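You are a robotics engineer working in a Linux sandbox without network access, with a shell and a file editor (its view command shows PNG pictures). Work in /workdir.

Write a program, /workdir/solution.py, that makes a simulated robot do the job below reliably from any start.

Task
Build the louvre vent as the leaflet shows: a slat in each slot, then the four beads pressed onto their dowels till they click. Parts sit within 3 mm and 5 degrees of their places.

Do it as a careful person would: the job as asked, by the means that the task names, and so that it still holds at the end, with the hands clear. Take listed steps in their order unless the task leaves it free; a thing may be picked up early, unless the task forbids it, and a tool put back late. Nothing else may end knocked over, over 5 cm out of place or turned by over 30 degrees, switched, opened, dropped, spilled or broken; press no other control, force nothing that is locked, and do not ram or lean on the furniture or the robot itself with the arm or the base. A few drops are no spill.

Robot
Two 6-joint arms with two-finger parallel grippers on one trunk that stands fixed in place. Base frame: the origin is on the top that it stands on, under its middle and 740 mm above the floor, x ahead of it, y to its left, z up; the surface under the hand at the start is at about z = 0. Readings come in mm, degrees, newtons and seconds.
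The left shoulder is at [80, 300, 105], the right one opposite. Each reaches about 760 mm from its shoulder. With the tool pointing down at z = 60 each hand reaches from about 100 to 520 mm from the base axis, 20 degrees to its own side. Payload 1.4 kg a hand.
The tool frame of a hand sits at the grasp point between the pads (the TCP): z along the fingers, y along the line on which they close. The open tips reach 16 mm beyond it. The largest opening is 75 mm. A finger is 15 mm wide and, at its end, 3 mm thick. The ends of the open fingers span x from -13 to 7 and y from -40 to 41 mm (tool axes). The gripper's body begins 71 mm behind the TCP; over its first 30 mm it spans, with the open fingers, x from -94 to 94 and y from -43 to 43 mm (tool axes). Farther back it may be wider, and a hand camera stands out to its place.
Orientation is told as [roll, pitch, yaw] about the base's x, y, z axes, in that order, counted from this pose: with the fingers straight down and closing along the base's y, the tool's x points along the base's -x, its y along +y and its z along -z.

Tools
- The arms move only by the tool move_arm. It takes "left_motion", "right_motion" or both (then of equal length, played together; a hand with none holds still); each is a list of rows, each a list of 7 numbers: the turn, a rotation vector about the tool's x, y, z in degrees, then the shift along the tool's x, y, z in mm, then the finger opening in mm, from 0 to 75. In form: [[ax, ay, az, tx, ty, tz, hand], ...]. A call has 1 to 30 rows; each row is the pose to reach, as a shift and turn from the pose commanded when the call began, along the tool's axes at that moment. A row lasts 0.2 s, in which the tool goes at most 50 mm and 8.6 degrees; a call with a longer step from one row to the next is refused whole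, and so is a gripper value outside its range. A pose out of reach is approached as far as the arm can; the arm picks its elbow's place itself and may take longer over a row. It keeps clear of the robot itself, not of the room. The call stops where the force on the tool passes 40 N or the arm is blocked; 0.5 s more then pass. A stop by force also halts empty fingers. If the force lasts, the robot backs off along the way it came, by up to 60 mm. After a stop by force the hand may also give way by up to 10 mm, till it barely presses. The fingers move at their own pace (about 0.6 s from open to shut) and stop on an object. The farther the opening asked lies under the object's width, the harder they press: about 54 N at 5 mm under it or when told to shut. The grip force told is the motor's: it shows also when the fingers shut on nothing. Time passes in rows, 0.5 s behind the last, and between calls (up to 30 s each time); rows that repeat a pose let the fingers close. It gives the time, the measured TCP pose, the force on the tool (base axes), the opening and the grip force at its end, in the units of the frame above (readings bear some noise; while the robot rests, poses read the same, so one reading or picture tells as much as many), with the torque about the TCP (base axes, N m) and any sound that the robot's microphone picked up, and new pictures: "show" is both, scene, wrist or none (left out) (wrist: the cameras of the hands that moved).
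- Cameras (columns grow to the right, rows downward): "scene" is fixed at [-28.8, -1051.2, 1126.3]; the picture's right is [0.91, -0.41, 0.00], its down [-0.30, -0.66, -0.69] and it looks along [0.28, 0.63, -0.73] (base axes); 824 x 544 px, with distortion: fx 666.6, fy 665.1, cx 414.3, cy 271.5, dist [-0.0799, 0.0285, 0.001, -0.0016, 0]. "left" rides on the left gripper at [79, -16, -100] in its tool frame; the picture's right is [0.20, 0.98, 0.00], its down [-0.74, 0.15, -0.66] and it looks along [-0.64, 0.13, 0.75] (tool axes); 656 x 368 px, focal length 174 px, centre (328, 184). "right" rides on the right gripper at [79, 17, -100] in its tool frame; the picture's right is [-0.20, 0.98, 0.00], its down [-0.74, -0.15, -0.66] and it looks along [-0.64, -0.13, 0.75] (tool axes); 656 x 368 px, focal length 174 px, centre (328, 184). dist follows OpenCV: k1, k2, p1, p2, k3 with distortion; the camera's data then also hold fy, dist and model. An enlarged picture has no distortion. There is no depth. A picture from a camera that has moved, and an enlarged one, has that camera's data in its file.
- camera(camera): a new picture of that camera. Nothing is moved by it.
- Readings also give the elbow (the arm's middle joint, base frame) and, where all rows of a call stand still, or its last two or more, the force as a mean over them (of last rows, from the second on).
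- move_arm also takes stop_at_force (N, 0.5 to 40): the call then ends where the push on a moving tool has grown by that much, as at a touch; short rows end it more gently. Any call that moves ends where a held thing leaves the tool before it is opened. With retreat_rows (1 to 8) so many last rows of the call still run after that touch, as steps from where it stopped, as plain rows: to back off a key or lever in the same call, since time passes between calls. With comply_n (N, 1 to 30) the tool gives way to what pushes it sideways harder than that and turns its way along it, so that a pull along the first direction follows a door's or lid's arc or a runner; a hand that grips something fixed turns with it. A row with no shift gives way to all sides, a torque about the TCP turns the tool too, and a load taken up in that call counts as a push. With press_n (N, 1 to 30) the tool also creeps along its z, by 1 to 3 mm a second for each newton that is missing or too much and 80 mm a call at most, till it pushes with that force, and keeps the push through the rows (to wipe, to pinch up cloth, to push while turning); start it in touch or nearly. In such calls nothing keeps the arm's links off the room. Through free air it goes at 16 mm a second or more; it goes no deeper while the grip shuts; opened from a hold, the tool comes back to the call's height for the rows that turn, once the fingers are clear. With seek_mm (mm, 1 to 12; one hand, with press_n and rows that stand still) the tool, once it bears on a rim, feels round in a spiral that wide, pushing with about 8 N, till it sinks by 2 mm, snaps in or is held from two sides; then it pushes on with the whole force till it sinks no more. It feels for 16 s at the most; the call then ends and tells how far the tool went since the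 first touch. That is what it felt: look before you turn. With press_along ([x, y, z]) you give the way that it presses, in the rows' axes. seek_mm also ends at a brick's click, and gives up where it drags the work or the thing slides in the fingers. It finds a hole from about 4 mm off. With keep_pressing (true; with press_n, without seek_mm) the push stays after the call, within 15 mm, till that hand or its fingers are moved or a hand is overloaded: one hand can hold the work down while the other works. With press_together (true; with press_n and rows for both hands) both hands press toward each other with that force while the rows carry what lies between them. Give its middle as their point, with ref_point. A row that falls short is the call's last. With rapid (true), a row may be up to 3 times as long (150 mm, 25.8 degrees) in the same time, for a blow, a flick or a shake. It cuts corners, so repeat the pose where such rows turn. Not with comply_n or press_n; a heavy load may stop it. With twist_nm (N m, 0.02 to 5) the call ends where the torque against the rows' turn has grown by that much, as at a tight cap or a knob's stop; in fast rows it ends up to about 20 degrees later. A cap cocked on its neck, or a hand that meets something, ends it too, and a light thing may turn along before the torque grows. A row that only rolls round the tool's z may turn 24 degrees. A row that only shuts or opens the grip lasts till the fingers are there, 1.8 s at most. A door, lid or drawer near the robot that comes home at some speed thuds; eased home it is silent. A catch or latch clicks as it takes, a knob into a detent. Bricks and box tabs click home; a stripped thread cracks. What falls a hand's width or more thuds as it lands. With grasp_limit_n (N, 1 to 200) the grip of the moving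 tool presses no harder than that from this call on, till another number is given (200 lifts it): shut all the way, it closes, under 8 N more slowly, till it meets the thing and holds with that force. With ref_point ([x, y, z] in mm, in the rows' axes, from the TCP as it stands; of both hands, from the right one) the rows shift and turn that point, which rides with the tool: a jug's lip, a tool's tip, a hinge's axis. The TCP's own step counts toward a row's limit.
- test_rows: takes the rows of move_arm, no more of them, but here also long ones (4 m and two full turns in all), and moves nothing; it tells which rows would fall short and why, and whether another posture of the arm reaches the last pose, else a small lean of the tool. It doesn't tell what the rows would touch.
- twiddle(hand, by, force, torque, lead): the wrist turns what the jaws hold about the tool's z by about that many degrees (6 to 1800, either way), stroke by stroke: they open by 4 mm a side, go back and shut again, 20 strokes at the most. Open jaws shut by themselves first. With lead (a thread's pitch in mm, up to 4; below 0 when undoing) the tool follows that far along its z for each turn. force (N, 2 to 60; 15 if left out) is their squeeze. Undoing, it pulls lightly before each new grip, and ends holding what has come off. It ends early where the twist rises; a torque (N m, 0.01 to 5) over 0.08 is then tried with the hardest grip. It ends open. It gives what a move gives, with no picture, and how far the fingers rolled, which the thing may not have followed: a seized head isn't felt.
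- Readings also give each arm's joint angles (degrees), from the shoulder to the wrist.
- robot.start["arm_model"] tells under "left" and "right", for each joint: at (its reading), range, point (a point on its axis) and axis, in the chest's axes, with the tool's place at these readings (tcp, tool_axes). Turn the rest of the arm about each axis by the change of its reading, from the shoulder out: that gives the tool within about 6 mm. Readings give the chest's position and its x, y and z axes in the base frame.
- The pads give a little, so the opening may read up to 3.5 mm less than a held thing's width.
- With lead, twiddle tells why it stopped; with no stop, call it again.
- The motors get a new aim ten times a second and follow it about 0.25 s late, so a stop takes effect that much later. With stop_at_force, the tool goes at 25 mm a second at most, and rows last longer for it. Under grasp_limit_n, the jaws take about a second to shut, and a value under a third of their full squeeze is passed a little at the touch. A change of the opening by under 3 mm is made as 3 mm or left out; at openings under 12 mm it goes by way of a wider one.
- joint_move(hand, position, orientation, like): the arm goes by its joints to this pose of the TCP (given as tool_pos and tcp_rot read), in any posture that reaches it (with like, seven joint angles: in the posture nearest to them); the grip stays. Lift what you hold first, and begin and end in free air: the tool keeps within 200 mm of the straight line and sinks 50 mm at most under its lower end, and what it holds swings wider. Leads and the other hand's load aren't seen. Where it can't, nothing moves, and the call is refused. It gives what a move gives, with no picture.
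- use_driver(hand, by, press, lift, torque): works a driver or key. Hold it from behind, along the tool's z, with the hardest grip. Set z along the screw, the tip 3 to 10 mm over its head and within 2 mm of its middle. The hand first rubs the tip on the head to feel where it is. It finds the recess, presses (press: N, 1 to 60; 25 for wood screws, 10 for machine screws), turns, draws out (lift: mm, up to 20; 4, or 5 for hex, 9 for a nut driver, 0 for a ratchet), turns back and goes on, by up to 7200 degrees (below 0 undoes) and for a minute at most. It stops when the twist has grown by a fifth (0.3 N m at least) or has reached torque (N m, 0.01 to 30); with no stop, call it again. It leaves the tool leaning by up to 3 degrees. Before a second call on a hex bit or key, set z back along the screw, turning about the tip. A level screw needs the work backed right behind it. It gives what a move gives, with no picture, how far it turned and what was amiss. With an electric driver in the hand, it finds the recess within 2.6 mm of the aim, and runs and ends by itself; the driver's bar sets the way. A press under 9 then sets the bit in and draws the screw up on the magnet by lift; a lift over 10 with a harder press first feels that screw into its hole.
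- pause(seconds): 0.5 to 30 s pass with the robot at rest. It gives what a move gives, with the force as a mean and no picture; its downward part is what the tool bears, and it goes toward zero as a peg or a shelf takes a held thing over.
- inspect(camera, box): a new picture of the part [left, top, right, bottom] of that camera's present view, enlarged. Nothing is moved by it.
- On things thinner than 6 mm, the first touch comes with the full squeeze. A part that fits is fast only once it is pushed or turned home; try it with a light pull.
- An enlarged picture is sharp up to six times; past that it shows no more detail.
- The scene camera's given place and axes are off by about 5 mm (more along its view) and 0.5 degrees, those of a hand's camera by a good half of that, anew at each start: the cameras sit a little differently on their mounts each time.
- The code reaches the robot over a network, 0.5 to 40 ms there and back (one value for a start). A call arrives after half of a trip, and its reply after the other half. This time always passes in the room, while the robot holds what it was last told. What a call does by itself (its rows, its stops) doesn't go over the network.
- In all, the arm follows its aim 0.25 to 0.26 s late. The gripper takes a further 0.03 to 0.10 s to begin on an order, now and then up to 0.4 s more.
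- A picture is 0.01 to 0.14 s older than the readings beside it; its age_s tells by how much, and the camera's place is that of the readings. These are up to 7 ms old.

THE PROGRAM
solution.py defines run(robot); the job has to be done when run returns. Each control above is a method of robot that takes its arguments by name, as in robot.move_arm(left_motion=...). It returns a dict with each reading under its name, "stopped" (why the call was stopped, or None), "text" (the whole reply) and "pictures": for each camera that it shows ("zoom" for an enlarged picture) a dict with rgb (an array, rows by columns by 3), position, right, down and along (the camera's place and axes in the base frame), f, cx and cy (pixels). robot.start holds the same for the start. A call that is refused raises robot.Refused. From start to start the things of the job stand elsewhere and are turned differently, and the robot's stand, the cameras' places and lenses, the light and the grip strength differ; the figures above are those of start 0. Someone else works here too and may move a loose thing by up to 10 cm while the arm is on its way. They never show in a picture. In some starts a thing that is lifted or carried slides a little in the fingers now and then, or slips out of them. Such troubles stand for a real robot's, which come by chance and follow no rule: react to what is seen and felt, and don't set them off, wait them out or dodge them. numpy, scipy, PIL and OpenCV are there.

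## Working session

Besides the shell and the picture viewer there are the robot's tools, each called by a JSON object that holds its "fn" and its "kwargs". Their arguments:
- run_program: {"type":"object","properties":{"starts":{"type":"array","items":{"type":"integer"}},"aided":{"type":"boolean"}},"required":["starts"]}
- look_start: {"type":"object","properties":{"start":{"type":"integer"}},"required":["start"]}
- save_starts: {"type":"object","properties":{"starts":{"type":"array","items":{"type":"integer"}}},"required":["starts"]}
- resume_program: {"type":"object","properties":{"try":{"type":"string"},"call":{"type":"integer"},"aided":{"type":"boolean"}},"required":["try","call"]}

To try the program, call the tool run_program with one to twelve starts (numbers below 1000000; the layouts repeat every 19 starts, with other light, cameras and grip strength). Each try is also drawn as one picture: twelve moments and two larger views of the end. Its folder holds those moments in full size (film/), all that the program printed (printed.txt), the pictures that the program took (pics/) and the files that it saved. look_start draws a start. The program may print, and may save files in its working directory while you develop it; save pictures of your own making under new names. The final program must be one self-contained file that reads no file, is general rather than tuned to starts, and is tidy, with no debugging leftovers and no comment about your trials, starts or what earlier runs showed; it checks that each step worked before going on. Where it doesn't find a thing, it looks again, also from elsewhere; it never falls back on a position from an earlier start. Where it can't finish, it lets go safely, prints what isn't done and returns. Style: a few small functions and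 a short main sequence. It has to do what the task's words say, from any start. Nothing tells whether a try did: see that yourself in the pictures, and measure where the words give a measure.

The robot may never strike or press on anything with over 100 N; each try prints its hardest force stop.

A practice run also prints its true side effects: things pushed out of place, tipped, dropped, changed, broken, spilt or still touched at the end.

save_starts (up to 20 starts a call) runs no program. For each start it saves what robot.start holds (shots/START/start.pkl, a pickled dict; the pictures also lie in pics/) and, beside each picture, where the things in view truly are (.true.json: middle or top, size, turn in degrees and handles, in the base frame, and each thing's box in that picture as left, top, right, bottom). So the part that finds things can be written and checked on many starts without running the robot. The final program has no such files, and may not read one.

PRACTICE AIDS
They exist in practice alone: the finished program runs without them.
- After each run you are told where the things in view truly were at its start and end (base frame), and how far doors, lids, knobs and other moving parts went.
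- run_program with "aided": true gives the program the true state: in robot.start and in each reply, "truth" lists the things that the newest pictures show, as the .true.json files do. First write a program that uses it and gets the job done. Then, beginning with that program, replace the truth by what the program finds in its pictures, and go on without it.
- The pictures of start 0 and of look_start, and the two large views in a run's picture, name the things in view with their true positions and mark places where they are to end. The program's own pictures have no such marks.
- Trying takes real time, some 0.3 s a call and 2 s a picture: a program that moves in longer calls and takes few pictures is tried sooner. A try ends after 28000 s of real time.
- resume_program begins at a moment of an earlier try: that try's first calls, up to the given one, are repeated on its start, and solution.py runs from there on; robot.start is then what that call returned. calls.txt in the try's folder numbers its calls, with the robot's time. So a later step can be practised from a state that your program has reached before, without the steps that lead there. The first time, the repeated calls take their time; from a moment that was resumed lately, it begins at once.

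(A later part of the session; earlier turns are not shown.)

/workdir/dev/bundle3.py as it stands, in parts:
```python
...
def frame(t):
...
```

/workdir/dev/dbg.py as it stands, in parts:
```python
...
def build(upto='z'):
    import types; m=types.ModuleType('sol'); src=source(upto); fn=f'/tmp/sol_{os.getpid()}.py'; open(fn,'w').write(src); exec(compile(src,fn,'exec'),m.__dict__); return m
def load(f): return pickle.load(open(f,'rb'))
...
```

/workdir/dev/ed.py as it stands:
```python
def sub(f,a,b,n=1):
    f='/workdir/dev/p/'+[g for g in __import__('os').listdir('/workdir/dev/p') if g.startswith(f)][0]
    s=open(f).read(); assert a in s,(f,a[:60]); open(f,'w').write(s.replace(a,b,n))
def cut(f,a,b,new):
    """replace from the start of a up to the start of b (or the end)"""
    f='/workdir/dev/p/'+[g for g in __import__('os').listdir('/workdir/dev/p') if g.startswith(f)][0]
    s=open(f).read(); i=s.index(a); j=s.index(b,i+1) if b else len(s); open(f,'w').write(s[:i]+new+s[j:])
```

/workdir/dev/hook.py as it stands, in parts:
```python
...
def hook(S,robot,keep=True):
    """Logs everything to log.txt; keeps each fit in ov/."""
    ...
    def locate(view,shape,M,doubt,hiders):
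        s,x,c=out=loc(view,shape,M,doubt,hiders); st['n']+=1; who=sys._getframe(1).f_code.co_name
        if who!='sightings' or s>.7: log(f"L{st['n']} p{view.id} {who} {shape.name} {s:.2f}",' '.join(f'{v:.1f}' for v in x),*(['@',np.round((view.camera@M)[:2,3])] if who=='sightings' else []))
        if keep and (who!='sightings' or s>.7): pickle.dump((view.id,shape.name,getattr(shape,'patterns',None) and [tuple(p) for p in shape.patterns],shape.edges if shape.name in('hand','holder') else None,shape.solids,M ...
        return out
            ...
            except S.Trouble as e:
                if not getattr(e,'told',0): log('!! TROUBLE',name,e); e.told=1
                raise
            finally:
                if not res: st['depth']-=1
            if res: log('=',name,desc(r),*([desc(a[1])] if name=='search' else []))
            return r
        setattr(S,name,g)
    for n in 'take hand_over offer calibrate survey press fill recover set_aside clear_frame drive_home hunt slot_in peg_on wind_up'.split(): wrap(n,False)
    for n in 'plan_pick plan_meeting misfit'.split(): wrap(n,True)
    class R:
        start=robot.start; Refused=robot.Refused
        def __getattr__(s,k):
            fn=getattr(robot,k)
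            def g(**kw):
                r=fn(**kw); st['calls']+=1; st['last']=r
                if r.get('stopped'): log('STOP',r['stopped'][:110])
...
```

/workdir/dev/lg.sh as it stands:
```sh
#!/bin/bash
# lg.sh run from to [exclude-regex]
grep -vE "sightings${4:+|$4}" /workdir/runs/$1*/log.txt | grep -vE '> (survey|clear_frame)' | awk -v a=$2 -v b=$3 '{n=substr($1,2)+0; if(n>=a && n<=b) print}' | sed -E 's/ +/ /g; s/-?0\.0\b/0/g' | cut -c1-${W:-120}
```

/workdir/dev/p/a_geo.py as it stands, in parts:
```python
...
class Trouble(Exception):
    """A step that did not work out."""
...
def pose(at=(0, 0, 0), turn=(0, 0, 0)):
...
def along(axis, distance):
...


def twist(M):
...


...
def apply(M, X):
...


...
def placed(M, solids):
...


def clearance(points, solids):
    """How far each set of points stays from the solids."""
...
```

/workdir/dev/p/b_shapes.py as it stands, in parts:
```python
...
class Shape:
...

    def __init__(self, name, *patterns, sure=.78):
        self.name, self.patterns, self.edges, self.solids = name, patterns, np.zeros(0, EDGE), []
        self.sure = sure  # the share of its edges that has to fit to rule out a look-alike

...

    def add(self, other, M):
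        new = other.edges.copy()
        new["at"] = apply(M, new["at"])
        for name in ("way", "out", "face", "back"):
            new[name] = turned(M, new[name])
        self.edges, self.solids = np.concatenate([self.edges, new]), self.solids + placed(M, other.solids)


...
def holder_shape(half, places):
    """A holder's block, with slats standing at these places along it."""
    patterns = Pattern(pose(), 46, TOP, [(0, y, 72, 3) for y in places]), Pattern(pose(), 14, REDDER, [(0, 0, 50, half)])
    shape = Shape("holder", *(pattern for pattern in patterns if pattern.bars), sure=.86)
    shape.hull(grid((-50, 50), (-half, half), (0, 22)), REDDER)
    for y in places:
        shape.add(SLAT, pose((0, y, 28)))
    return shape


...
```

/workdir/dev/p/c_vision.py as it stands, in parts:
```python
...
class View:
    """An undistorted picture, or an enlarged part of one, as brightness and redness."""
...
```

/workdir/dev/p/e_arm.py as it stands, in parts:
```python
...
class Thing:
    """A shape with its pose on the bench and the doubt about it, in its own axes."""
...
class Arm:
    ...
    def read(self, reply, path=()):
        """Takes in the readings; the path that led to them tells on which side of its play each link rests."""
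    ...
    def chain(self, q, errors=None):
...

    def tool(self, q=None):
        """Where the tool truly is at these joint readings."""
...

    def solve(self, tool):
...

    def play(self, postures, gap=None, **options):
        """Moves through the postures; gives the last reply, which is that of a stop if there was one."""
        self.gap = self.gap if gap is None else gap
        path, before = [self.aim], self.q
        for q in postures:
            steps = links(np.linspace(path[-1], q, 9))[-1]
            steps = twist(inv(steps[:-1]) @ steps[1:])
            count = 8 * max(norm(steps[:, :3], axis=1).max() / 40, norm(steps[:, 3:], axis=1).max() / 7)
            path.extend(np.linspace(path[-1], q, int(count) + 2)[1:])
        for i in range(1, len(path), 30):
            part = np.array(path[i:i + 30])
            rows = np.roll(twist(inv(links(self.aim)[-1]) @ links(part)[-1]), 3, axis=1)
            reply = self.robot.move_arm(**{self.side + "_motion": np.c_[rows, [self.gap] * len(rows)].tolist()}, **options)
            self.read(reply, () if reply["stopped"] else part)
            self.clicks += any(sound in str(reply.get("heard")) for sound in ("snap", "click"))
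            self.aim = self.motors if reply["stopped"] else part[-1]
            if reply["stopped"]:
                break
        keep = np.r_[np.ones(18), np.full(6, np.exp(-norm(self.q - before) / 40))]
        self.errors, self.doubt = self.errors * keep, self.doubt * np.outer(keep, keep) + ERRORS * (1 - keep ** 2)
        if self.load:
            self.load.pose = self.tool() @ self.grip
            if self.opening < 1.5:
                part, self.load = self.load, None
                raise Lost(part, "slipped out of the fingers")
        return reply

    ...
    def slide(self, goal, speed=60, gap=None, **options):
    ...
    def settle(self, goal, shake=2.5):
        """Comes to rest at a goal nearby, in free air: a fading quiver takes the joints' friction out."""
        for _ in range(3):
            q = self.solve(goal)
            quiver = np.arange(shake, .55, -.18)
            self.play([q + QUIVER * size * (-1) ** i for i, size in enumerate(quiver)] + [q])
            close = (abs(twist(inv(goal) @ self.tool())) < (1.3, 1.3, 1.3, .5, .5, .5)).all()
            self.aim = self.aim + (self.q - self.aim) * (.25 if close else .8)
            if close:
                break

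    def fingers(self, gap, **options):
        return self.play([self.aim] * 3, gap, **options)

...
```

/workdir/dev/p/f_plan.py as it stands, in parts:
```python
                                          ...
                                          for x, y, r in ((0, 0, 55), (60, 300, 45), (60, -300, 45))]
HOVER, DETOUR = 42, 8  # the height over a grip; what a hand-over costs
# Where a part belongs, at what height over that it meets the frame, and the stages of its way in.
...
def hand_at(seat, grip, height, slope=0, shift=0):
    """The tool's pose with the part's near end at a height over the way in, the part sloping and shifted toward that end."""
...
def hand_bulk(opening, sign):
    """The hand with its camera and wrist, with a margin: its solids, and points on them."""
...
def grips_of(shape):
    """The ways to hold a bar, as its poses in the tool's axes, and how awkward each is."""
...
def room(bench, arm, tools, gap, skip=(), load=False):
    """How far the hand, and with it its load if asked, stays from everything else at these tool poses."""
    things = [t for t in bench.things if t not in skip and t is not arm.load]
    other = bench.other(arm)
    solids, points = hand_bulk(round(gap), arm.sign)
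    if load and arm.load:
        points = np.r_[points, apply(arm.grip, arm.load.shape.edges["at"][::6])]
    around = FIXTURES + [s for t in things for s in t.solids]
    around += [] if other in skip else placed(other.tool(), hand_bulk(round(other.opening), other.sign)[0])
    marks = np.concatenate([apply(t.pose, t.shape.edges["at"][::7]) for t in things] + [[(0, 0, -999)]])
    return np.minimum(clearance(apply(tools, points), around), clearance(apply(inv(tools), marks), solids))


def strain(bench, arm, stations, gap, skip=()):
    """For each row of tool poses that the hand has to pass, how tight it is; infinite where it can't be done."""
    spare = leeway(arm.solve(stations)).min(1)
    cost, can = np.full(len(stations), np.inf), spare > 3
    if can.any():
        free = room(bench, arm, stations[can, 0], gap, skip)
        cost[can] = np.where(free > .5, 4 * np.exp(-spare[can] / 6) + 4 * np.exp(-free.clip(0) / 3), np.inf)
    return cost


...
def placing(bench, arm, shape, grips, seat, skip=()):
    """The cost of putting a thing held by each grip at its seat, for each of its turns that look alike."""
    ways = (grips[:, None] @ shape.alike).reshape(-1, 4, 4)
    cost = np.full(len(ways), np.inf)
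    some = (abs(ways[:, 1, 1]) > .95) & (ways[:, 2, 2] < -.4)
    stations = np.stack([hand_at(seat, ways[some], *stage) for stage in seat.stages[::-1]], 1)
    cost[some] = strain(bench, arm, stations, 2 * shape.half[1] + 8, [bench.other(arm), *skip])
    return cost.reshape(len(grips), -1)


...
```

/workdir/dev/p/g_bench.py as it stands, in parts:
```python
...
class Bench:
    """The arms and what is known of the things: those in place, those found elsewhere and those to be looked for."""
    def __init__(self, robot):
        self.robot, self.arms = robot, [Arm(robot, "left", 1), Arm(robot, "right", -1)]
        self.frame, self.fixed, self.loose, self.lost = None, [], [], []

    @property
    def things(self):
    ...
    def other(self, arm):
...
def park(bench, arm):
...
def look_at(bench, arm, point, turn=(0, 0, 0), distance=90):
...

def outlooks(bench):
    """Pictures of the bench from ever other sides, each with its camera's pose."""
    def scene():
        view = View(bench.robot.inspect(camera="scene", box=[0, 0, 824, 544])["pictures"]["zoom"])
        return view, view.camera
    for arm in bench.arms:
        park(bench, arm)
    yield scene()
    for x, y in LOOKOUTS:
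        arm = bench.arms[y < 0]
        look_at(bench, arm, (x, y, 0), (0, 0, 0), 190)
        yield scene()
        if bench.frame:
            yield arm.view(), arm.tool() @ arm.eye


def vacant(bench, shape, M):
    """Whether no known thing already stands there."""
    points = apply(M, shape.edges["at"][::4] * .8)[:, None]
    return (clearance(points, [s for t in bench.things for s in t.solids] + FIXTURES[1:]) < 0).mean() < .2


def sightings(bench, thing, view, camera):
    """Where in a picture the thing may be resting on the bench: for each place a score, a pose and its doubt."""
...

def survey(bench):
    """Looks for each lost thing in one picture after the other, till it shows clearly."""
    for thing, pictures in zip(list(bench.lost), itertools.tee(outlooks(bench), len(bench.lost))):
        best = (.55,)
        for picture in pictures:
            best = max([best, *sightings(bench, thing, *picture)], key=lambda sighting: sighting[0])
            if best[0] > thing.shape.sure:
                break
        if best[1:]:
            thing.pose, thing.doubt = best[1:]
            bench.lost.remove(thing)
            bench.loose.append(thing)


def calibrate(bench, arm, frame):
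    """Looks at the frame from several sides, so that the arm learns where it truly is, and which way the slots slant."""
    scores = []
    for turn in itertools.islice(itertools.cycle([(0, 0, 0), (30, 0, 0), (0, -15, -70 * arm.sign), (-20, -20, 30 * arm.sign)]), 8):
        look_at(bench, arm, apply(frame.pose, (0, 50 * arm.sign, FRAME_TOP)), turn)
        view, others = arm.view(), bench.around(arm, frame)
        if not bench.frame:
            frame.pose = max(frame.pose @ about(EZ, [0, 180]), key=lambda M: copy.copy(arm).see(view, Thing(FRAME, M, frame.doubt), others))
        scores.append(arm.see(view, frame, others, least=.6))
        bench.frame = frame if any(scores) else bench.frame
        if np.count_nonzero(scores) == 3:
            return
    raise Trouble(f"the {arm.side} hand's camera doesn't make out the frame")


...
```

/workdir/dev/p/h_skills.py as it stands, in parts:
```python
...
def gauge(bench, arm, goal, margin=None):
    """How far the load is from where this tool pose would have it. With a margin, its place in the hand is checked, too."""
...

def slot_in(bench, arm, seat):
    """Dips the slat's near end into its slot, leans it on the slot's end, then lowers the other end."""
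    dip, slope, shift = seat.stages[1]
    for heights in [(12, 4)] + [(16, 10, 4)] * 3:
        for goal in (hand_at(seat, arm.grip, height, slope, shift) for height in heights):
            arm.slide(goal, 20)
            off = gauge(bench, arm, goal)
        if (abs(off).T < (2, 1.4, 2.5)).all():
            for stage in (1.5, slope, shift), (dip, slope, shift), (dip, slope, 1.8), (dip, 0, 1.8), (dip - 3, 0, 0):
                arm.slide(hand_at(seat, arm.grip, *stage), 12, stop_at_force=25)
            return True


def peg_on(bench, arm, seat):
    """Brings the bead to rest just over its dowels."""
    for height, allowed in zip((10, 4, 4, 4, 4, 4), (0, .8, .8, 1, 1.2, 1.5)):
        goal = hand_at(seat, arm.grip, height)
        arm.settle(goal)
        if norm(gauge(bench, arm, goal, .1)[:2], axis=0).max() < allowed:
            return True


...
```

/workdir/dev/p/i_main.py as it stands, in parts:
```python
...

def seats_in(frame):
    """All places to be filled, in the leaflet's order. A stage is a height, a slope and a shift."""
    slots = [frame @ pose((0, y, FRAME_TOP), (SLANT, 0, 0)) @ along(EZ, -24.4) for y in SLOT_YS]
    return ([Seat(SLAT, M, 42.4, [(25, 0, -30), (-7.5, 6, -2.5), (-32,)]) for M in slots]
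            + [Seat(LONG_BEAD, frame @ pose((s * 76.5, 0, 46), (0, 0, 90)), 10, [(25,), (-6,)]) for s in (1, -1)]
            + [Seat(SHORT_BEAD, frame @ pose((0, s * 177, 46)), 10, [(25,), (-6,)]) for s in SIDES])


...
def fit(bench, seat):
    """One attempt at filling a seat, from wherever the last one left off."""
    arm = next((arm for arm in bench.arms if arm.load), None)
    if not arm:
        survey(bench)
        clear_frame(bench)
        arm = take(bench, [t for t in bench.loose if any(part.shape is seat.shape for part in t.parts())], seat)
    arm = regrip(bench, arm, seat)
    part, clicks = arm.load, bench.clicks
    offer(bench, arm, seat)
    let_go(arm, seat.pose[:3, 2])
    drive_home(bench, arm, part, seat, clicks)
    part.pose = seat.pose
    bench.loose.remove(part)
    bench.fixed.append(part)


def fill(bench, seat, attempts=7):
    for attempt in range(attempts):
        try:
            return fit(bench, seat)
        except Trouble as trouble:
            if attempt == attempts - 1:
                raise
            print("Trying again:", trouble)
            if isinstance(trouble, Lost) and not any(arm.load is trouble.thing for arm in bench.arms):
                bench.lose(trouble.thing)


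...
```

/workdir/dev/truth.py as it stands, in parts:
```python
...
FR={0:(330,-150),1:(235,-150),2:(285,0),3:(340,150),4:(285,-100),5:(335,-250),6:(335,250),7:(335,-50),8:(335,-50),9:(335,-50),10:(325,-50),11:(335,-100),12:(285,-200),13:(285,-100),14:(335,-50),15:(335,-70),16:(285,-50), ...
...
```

View /workdir/v/a.png

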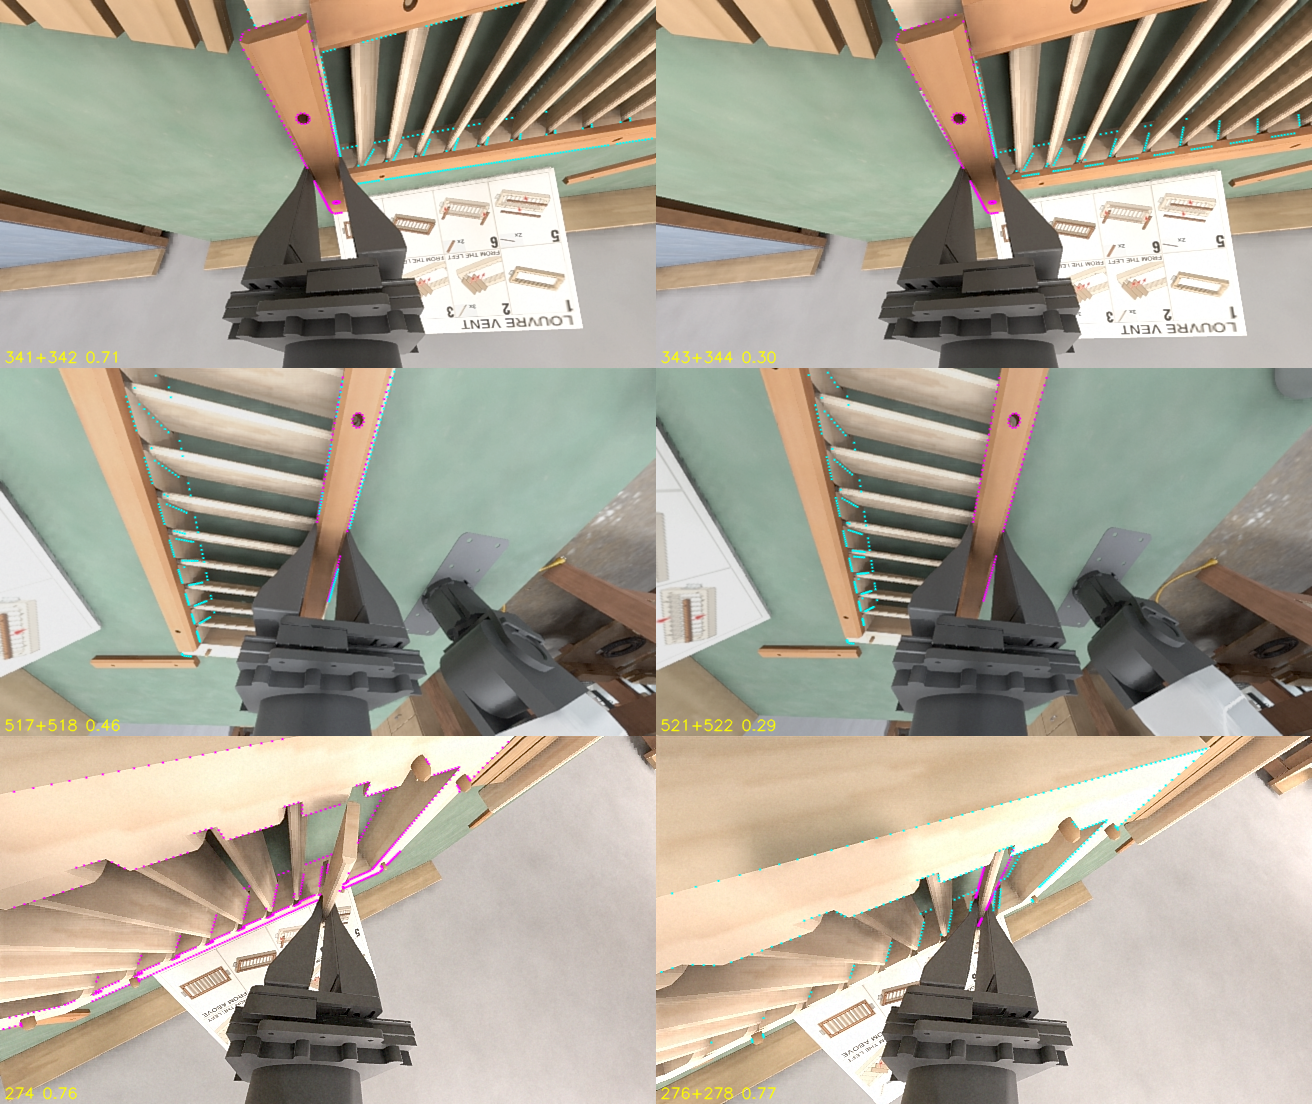

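```bash
cd /workdir/dev; cat > t8.py <<'EOF'
from dbg import *
import truth
S=build(); globals().update({k:v for k,v in S.__dict__.items() if not k.startswith('__')})
class Rb: start=load('/workdir/shots/0/start.pkl')
b=Bench(Rb)
for a in b.arms: a.q=np.array([85.*a.sign,-8,105,78,0,0])
G,c0=grips_of(SLAT); tilt=np.degrees(np.arcsin(G[:,0,2])).round()
L=b.arms[0]
g=G[[i for i in range(len(G)) if np.allclose(twist(G[i])[3:],[0,-150,0],atol=1) and abs(G[i][0,3])<4][0]]
for up in (57,42,24,0):
    T=along(EZ,up)@pose((240,351,28),(0,0,-11))@inv(g); q=L.solve(T); ch=L.chain(q); pts=apply(T,hand_bulk(18,1)[1])
    sh,el=ch[0][:3,3],ch[1][:3,3]; t=((pts-sh)@(el-sh)/264**2).clip(0,1)
    print(up,q.round(),'base',norm(pts[pts[:,2]<130][:,:2]-(60,300),axis=1).min().round(),'upper',norm(pts-sh-t[:,None]*(el-sh),axis=1).min().round())
for fr in sorted(set(truth.FR.values())):
    F=Thing(FRAME,pose((*fr,0))); b.fixed=[F]; row=''
    for seat in seats_in(F.pose)[:9]:
        for a in b.arms:
            c=placing(b,a,SLAT,G,seat).min(1); ok=np.isfinite(c); k=np.argmin(c+c0+(tilt/15)**2)
            row+=(f'{tilt[k]:3.0f}' if ok.any() else '  x')+('/' if a.sign>0 else ' |')
        b.fixed.append(Thing(SLAT,seat.pose))
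    print(f'{fr[0]},{fr[1]:4d}',row)
EOF
python3 t8.py
```

```text
57 [ 26. -38. 136.  57.  17.  33.] base 55.0 upper 40.0
42 [ 26. -38. 140.  53.  17.  33.] base 55.0 upper 37.0
24 [ 26. -38. 144.  49.  17.  33.] base 55.0 upper 40.0
0 [ 26. -37. 149.  43.  17.  33.] base 46.0 upper 35.0
235,-150   x/-10 |  x/ -0 |  x/  0 |  x/  0 |  x/  0 |  x/  0 |  x/  0 |  x/  0 |  x/  0 |
285,-200   x/-10 |  x/-10 |  x/  0 |  x/  0 |  x/ -0 |  x/  0 |  x/  0 |  x/  0 |  x/  0 |
285,-100   x/  0 |  x/  0 |  x/  0 |  x/  0 |  x/  0 |  x/  0 |  x/  0 |  x/  0 |  x/  0 |
285, -50   x/ -0 |  x/ -0 |  x/ -0 |  x/  0 |  x/  0 |  x/  0 |  x/  0 | 40/  0 | 40/ -0 |
285,   0   x/ -0 |  x/  0 |  x/  0 |  x/  0 |  x/  0 |  x/  0 | 40/ -0 | 30/ -0 |-30/  0 |
325, -50   x/  0 |  x/  0 |  x/  0 |  x/  0 |  x/  0 |  x/  0 |  x/  0 | 40/ -0 | 40/ -0 |
330,-150   x/-10 |  x/  0 |  x/  0 |  x/  0 |  x/  0 |  x/  0 |  x/  0 |  x/  0 |  x/  0 |
335,-250   x/-20 |  x/-10 |  x/-10 |  x/-10 |  x/  0 |  x/  0 |  x/  0 |  x/ -0 |  x/  0 |
335,-100   x/  0 |  x/  0 |  x/  0 |  x/  0 |  x/  0 |  x/  0 |  x/  0 |  x/  0 |-40/  0 |
335, -70   x/  0 |  x/  0 |  x/  0 |  x/  0 |  x/  0 |  x/  0 |  x/  0 |  x/  0 |-40/  0 |
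335, -50   x/  0 |  x/  0 |  x/ -0 |  x/  0 |  x/  0 |  x/  0 |  x/  0 | 40/  0 | 40/ -0 |
335, 250 -30/ -0 | 20/ -0 |-20/  0 |-10/  0 | 10/ -0 |-10/ 10 |-10/-10 | -0/  x | -0/  x |
340, 150   x/  0 |  x/ -0 | 40/  0 |-30/  0 | 20/ -0 | 20/ -0 |-10/ -0 | 10/-10 |-10/-10 |
```

```bash
cd /workdir/dev; grep -E 'sightings (long|short)|FOUND' ../runs/019_start3/log.txt | sed -E 's/ +/ /g' | cut -c1-330; W=100 ./lg.sh 019_start3 90 200 'see_load|misfit|see frame' | head -40;  W=140 ./lg.sh 019_start0 335 365 'see frame' | head -30
```

```text
c101 L423 p22 sightings long bead 0.82 -0.1 1.7 1.2 -0.0 -0.0 0.0 @ [533. -33.]
c101 L458 p26 sightings long bead 0.71 -0.0 0.5 0.0 -0.0 -0.0 0.7 @ [330. 140.]
c101 L459 p26 sightings long bead 0.72 1.2 0.2 -0.2 -0.0 -0.0 0.7 @ [339. 110.]
c101 L460 p26 sightings long bead 0.70 -0.9 1.1 -0.2 -0.0 -0.0 0.6 @ [348. 74.]
c101 L489 p30 sightings long bead 0.84 3.4 -2.7 -1.7 -0.0 -0.1 -2.2 @ [327. 154.]
c101 L490 p30 sightings long bead 0.73 -0.1 -1.7 -0.1 0.0 0.0 -2.3 @ [321. 172.]
c101 L515 p34 sightings long bead 0.76 -0.4 -1.2 -1.4 -0.0 -0.0 0.1 @ [332. 134.]
c101 L542 p38 sightings long bead 0.74 -1.1 2.2 -2.2 -0.0 -0.1 -2.8 @ [456. 368.]
c101 L584 p23 sightings short bead 0.82 0.2 -1.5 0.8 0.0 0.0 0.2 @ [ 458. -135.]
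c101 L647 p30 sightings short bead 0.82 0.5 -0.6 -0.4 0.0 -0.0 0.2 @ [305. 222.]
c101 L648 p30 sightings short bead 0.70 0.9 -0.4 -0.3 0.0 0.0 -2.2 @ [318. 178.]
c101 FOUND [('leaflet', [586, 162, -2]), ('frame', [352, 156, 0]), ('holder', [215, 485, -30]), ('holder', [265, -211, 3]), ('long bead', [535, -33, -87]), ('long bead', [471, 383, 80]), ('short bead', [460, -135, 75]), ('short bead', [369, 80, -75])] []
c174 L796 p61 sightings short bead 0.72 -0.0 -0.6 -0.3 -0.0 -0.0 0.0 @ [448. 71.]
c180 L815 p63 sightings short bead 0.74 0.3 -2.7 -1.3 0.0 -0.1 1.8 @ [443. 96.]
c180 L816 p63 sightings short bead 0.77 0.4 -2.3 -1.2 0.0 -0.1 1.4 @ [442. 162.]
c101 FOUND [('leaflet', [586, 162, -2]), ('frame', [352, 156, 0]), ('holder', [215, 485, -30]), ('ho
c101 > fill seat slat@[351, 22, 20] t372
c101 > take seat short bead@[369, 80, 6] t372
c101 = plan_pick left short bead@[369, 80, 6] short bead@[369, 80, 6] [-1, 0, 13, 0, -170, 0]
c103 L733 p43 see short bead 0.68 -5.8 -2.0 2.9 0.2 -0.2 -0.2
c103 = plan_pick left short bead@[365, 86, 6] short bead@[365, 86, 6] [-1, 0, 13, 0, -170, 0]
c106 L734 p44 see short bead 0.68 -0.1 0.5 -0.6 0 0 0
c113 > set_aside left t399
c115 STOP stopped in row 9 (left hand): the force on the tool changed by as much as was asked; the c
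c117 > take seat slat@[351, 22, 20] t408
c117 = plan_pick right holder@[265, -211, 0] slat@[261, -148, 28] [1, 0, 21, 0, -170, 0]
c122 L738 p46 see holder 0.92 -0.5 0.6 2.0 0 -0.1 -0.1
c122 = plan_pick right holder@[264, -210, 0] slat@[260, -148, 28] [1, 0, 21, 0, -170, 0]
c125 L739 p47 see holder 0.95 0.5 -0.8 -0.3 0 -0.2 -0.4
c133 > offer right seat slat@[351, 22, 20] t437
c135 > slot_in right seat slat@[351, 22, 20] t440
c148 > drive_home right slat@[351, 17, 28] seat slat@[351, 22, 20] 0 t456
c150 L752 p53 see slat 0.87 0 0.3 -0.7 1.7 0.1 0
c150 > fill seat slat@[351, 56, 20] t459
c150 > take seat short bead@[350, 160, 6] t459
c150 = plan_pick left short bead@[350, 160, 6] short bead@[350, 160, 6] [-1, 0, 13, 0, -170, 0]
c155 L753 p54 see short bead 0.38 -1.8 -0.8 -0.7 -0.1 0.3 -1.0
c155 !! TROUBLE take the short bead is not where it was
c155 PRINT Trying again: the short bead is not where it was
c335 = misfit [[-0.1,-0.1],[-0.3,-0.1],[-0.1,-0.5]]
c337 = misfit [[-2.8,-2.8],[-1.6,-2.1],[-0.1,-1.1]]
c339 = misfit [[-1.7,-1.7],[-1.6,-2.0],[0.2,-0.6]]
c340 !! TROUBLE offer the slat didn't go in
c340 PRINT Trying again: the slat didn't go in
c340 > offer right seat slat@[322, -38, 20] t572
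c342 L252 p107 see_load slat 0.77 0 0 0 0 0 0
c342 L253 p107 see_load slat 0.84 0.1 0 0.3 -0.2 -1.4 0
c342 = misfit [[0,0],[0.1,0.2],[0,0.1]]
c342 > slot_in right seat slat@[322, -38, 20] t574
c344 = misfit [[-1.1,-1.1],[-0.7,-0.9],[0.3,-0.5]]
c346 = misfit [[-1.3,-1.3],[-0.8,-1.4],[-0.3,-0.6]]
c348 = misfit [[0,0],[-0.2,-0.4],[0.3,-0.2]]
c350 = misfit [[-2.1,-2.1],[-0.8,-1.3],[0.1,-0.7]]
c352 = misfit [[-1.4,-1.4],[-1.4,-2.1],[-0.1,-0.7]]
c354 = misfit [[0.1,0.1],[-0.5,-0.7],[0.3,0]]
c356 = misfit [[-2.3,-2.3],[-1.1,-1.6],[-0.2,-0.8]]
c358 = misfit [[-1.2,-1.2],[-1.9,-2.7],[-0.4,-0.7]]
c360 = misfit [[-0.8,-0.8],[-0.7,-1.2],[0.1,-0.1]]
c362 = misfit [[-2.3,-2.3],[-1.1,-2.1],[0.3,-0.6]]
c364 = misfit [[-1.2,-1.3],[-0.9,-1.8],[0.2,-0.3]]
c365 !! TROUBLE offer the slat didn't go in
c365 PRINT Trying again: the slat didn't go in
c365 > offer right seat slat@[322, -38, 20] t596
```

```bash
cd /workdir/dev; cat > /tmp/e4.py <<'EOF'
import sys; sys.path.insert(0,'/workdir/dev')
from ed import *
# assembled frame
sub('b','''    def add(self, other, M):
        new = other.edges.copy()''','''    def plus(self, other, M):
        """This shape with another one built in at M."""
        both, new = copy.copy(self), other.edges.copy()''')
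sub('b','''        self.edges, self.solids = np.concatenate([self.edges, new]), self.solids + placed(M, other.solids)''','''        both.edges, both.solids = np.concatenate([self.edges, new]), self.solids + placed(M, other.solids)
        return both''')
sub('b','shape.add(SLAT, pose((0, y, 28)))','shape = shape.plus(SLAT, pose((0, y, 28)))')
sub('b','*patterns, sure=.78','*patterns, sure=.85'); sub('b','if pattern.bars), sure=.86)','if pattern.bars))')
sub('i','''    part.pose = seat.pose
    bench.loose.remove(part)
    bench.fixed.append(part)''','''    bench.loose.remove(part)
    bench.frame.shape = bench.frame.shape.plus(part.shape, inv(bench.frame.pose) @ seat.pose @ (LEAN if part.shape is SLAT else pose()))''')
sub('i','def seats_in(','LEAN = pose((0, .25, .6), (1.9, 0, 0))  # how a slat settles in its slots\n\n\ndef seats_in(')
# planning
sub('f','HOVER, DETOUR = 42, 8','HOVER, DETOUR = 42, 6')
sub('f','''[bench.other(arm), *skip])
    return cost.reshape''','''[bench.other(arm), *skip])
    cost += (shape is SLAT) * (5 * ways[:, 0, 2]) ** 2
    return cost.reshape''')
sub('f','''    return np.minimum(clearance(apply(tools, points), around), clearance(apply(inv(tools), marks), solids))''','''    shoulder, elbow = (M[:, None, :3, 3] for M in arm.chain(arm.solve(tools))[:2])
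    points = apply(tools, points)
    upper_arm = shoulder + (elbow - shoulder) * (((points - shoulder) * (elbow - shoulder)).sum(-1, keepdims=True) / UPPER_ARM ** 2).clip(0, 1)
    return np.min([clearance(points, around), clearance(apply(inv(tools), marks), solids), norm(points - upper_arm, axis=-1).min(1) - 48], axis=0)''')
sub('f','''4 * np.exp(-free.clip(0) / 3), np.inf)
    return cost''','''4 * np.exp(-free.clip(0) / 3), np.inf)
    return cost + bench.whim * RANDOM.random(len(cost))''')
sub('g','''        self.frame, self.fixed, self.loose, self.lost = None, [], [], []
''','''        self.frame, self.fixed, self.loose, self.lost = None, [], [], []
        self.whim = 0  # how much chance goes into the plans, so that one that failed isn't simply repeated
''')
sub('i','''    for attempt in range(attempts):
        try:''','''    for attempt in range(attempts):
        bench.whim = attempt
        try:''')
sub('e','''            self.aim = self.motors if reply["stopped"] else part[-1]
''','''            self.aim = self.motors if reply["stopped"] or "out of reach" in reply["text"] else part[-1]
''')
sub('e','''            if close:
                break
''','''            if close:
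                break
        if norm(goal[:3, 3] - self.tool()[:3, 3]) > 6:
            raise Trouble(f"the {self.side} hand doesn't get there")
''')
# survey
cut('g','def outlooks(','def vacant(','''def overview(bench, place):
    """Pictures, each with its camera's pose: the scene with the arms parked, or with one hand looking down on a place."""
    pictures = []
    if place is None:
        for arm in bench.arms:
            park(bench, arm)
    else:
        arm = bench.arms[int(place[1] < 0)]
        look_at(bench, arm, (*place, 0), (0, 0, 0), 170)
        pictures = [(arm.view(), arm.tool() @ arm.eye)] if bench.frame else []
    view = View(bench.robot.inspect(camera="scene", box=[0, 0, 824, 544])["pictures"]["zoom"])
    return pictures + [(view, view.camera)]


''')
cut('g','def survey(','def calibrate(','''def survey(bench):
    """Looks for each lost thing till it shows clearly: from above where it seems to be, then all over the bench."""
    pictures, visited = overview(bench, None) if bench.lost else [], []
    for thing in list(bench.lost):
        found = []
        for k, picture in enumerate(pictures, 1):
            found = sorted([*found, *sightings(bench, thing, *picture)], key=lambda sighting: -sighting[0])
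            if found and found[0][0] > thing.shape.sure:
                break
            hints = [M[:2, 3] for score, M, _ in found[:3] if score > .55] + LOOKOUTS
            places = [place for place in hints if all(norm(np.subtract(place, old)) > 90 for old in visited)]
            if k == len(pictures) and places:
                visited.append(places[0])
                pictures += overview(bench, places[0])
        if found and found[0][0] > .6:
            thing.pose, thing.doubt = found[0][1:]
            bench.lost.remove(thing)
            bench.loose.append(thing)


''')
cut('h','def slot_in(','def peg_on(','''def slot_in(bench, arm, seat):
    """Dips the slat's near end into its slot, leans it on the slot's end, then lowers the other end."""
    dip, slope, shift = seat.stages[1]
    for height, allowed in zip((13, 7, 4, 3.5, 3, 2.5), (0, 0, 1.2, 1.2, 1.4, 1.8)):
        goal = hand_at(seat, arm.grip, height, slope, shift)
        arm.slide(goal, 20)
        if (abs(gauge(bench, arm, goal)).T < allowed * np.array([1.5, 1, 2])).all():
            dipping = [(height, slope, shift) for height in (1, -1, -3.5, dip)]
            for stage in dipping + [(dip, slope, 1.8), (dip, slope / 2, 1.8), (dip, slope / 4, 1.8), (dip, 0, 1.8), (dip - 3, 0, 0)]:
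                arm.slide(hand_at(seat, arm.grip, *stage), 15, stop_at_force=25)
            return True


''')
EOF
python3 /tmp/e4.py; python3 - <<'EOF'
s=open('/workdir/dev/hook.py').read()
s=s.replace("shape.name in('hand','holder')","shape.name in('hand','holder','frame')").replace("drive_home hunt","drive_home overview hunt")
open('/workdir/dev/hook.py','w').write(s)
EOF
sed -i 's/b.fixed.append(Thing(SLAT,seat.pose))/F.shape=F.shape.plus(SLAT,inv(F.pose)@seat.pose)/' t8.py; time python3 t8.py | tail -4; rm -rf /workdir/runs/00[2-9]* /workdir/runs/01[0-3]* /workdir/runs/01[5678]*
```

```text
335, -70   x/  0 |  x/  0 |  x/  0 |  x/  0 |  x/  0 |  x/  0 |  x/  0 |  x/  0 | 40/  0 |
335, -50   x/  0 |  x/  0 |  x/ -0 |  x/  0 |  x/  0 |  x/  0 |  x/  0 | 40/ -0 | 40/ -0 |
335, 250  30/ -0 | 20/ -0 |-20/  0 |-10/  0 | 10/ -0 |-10/ 10 |  0/-10 | -0/  x | -0/  x |
340, 150   x/  0 |  x/ -0 | 40/  0 |-30/  0 | 20/ -0 | 20/ -0 |-10/ -0 | 10/ -0 | 10/-10 |
real	0m9.133s
user	0m9.057s
sys	0m0.235s
```

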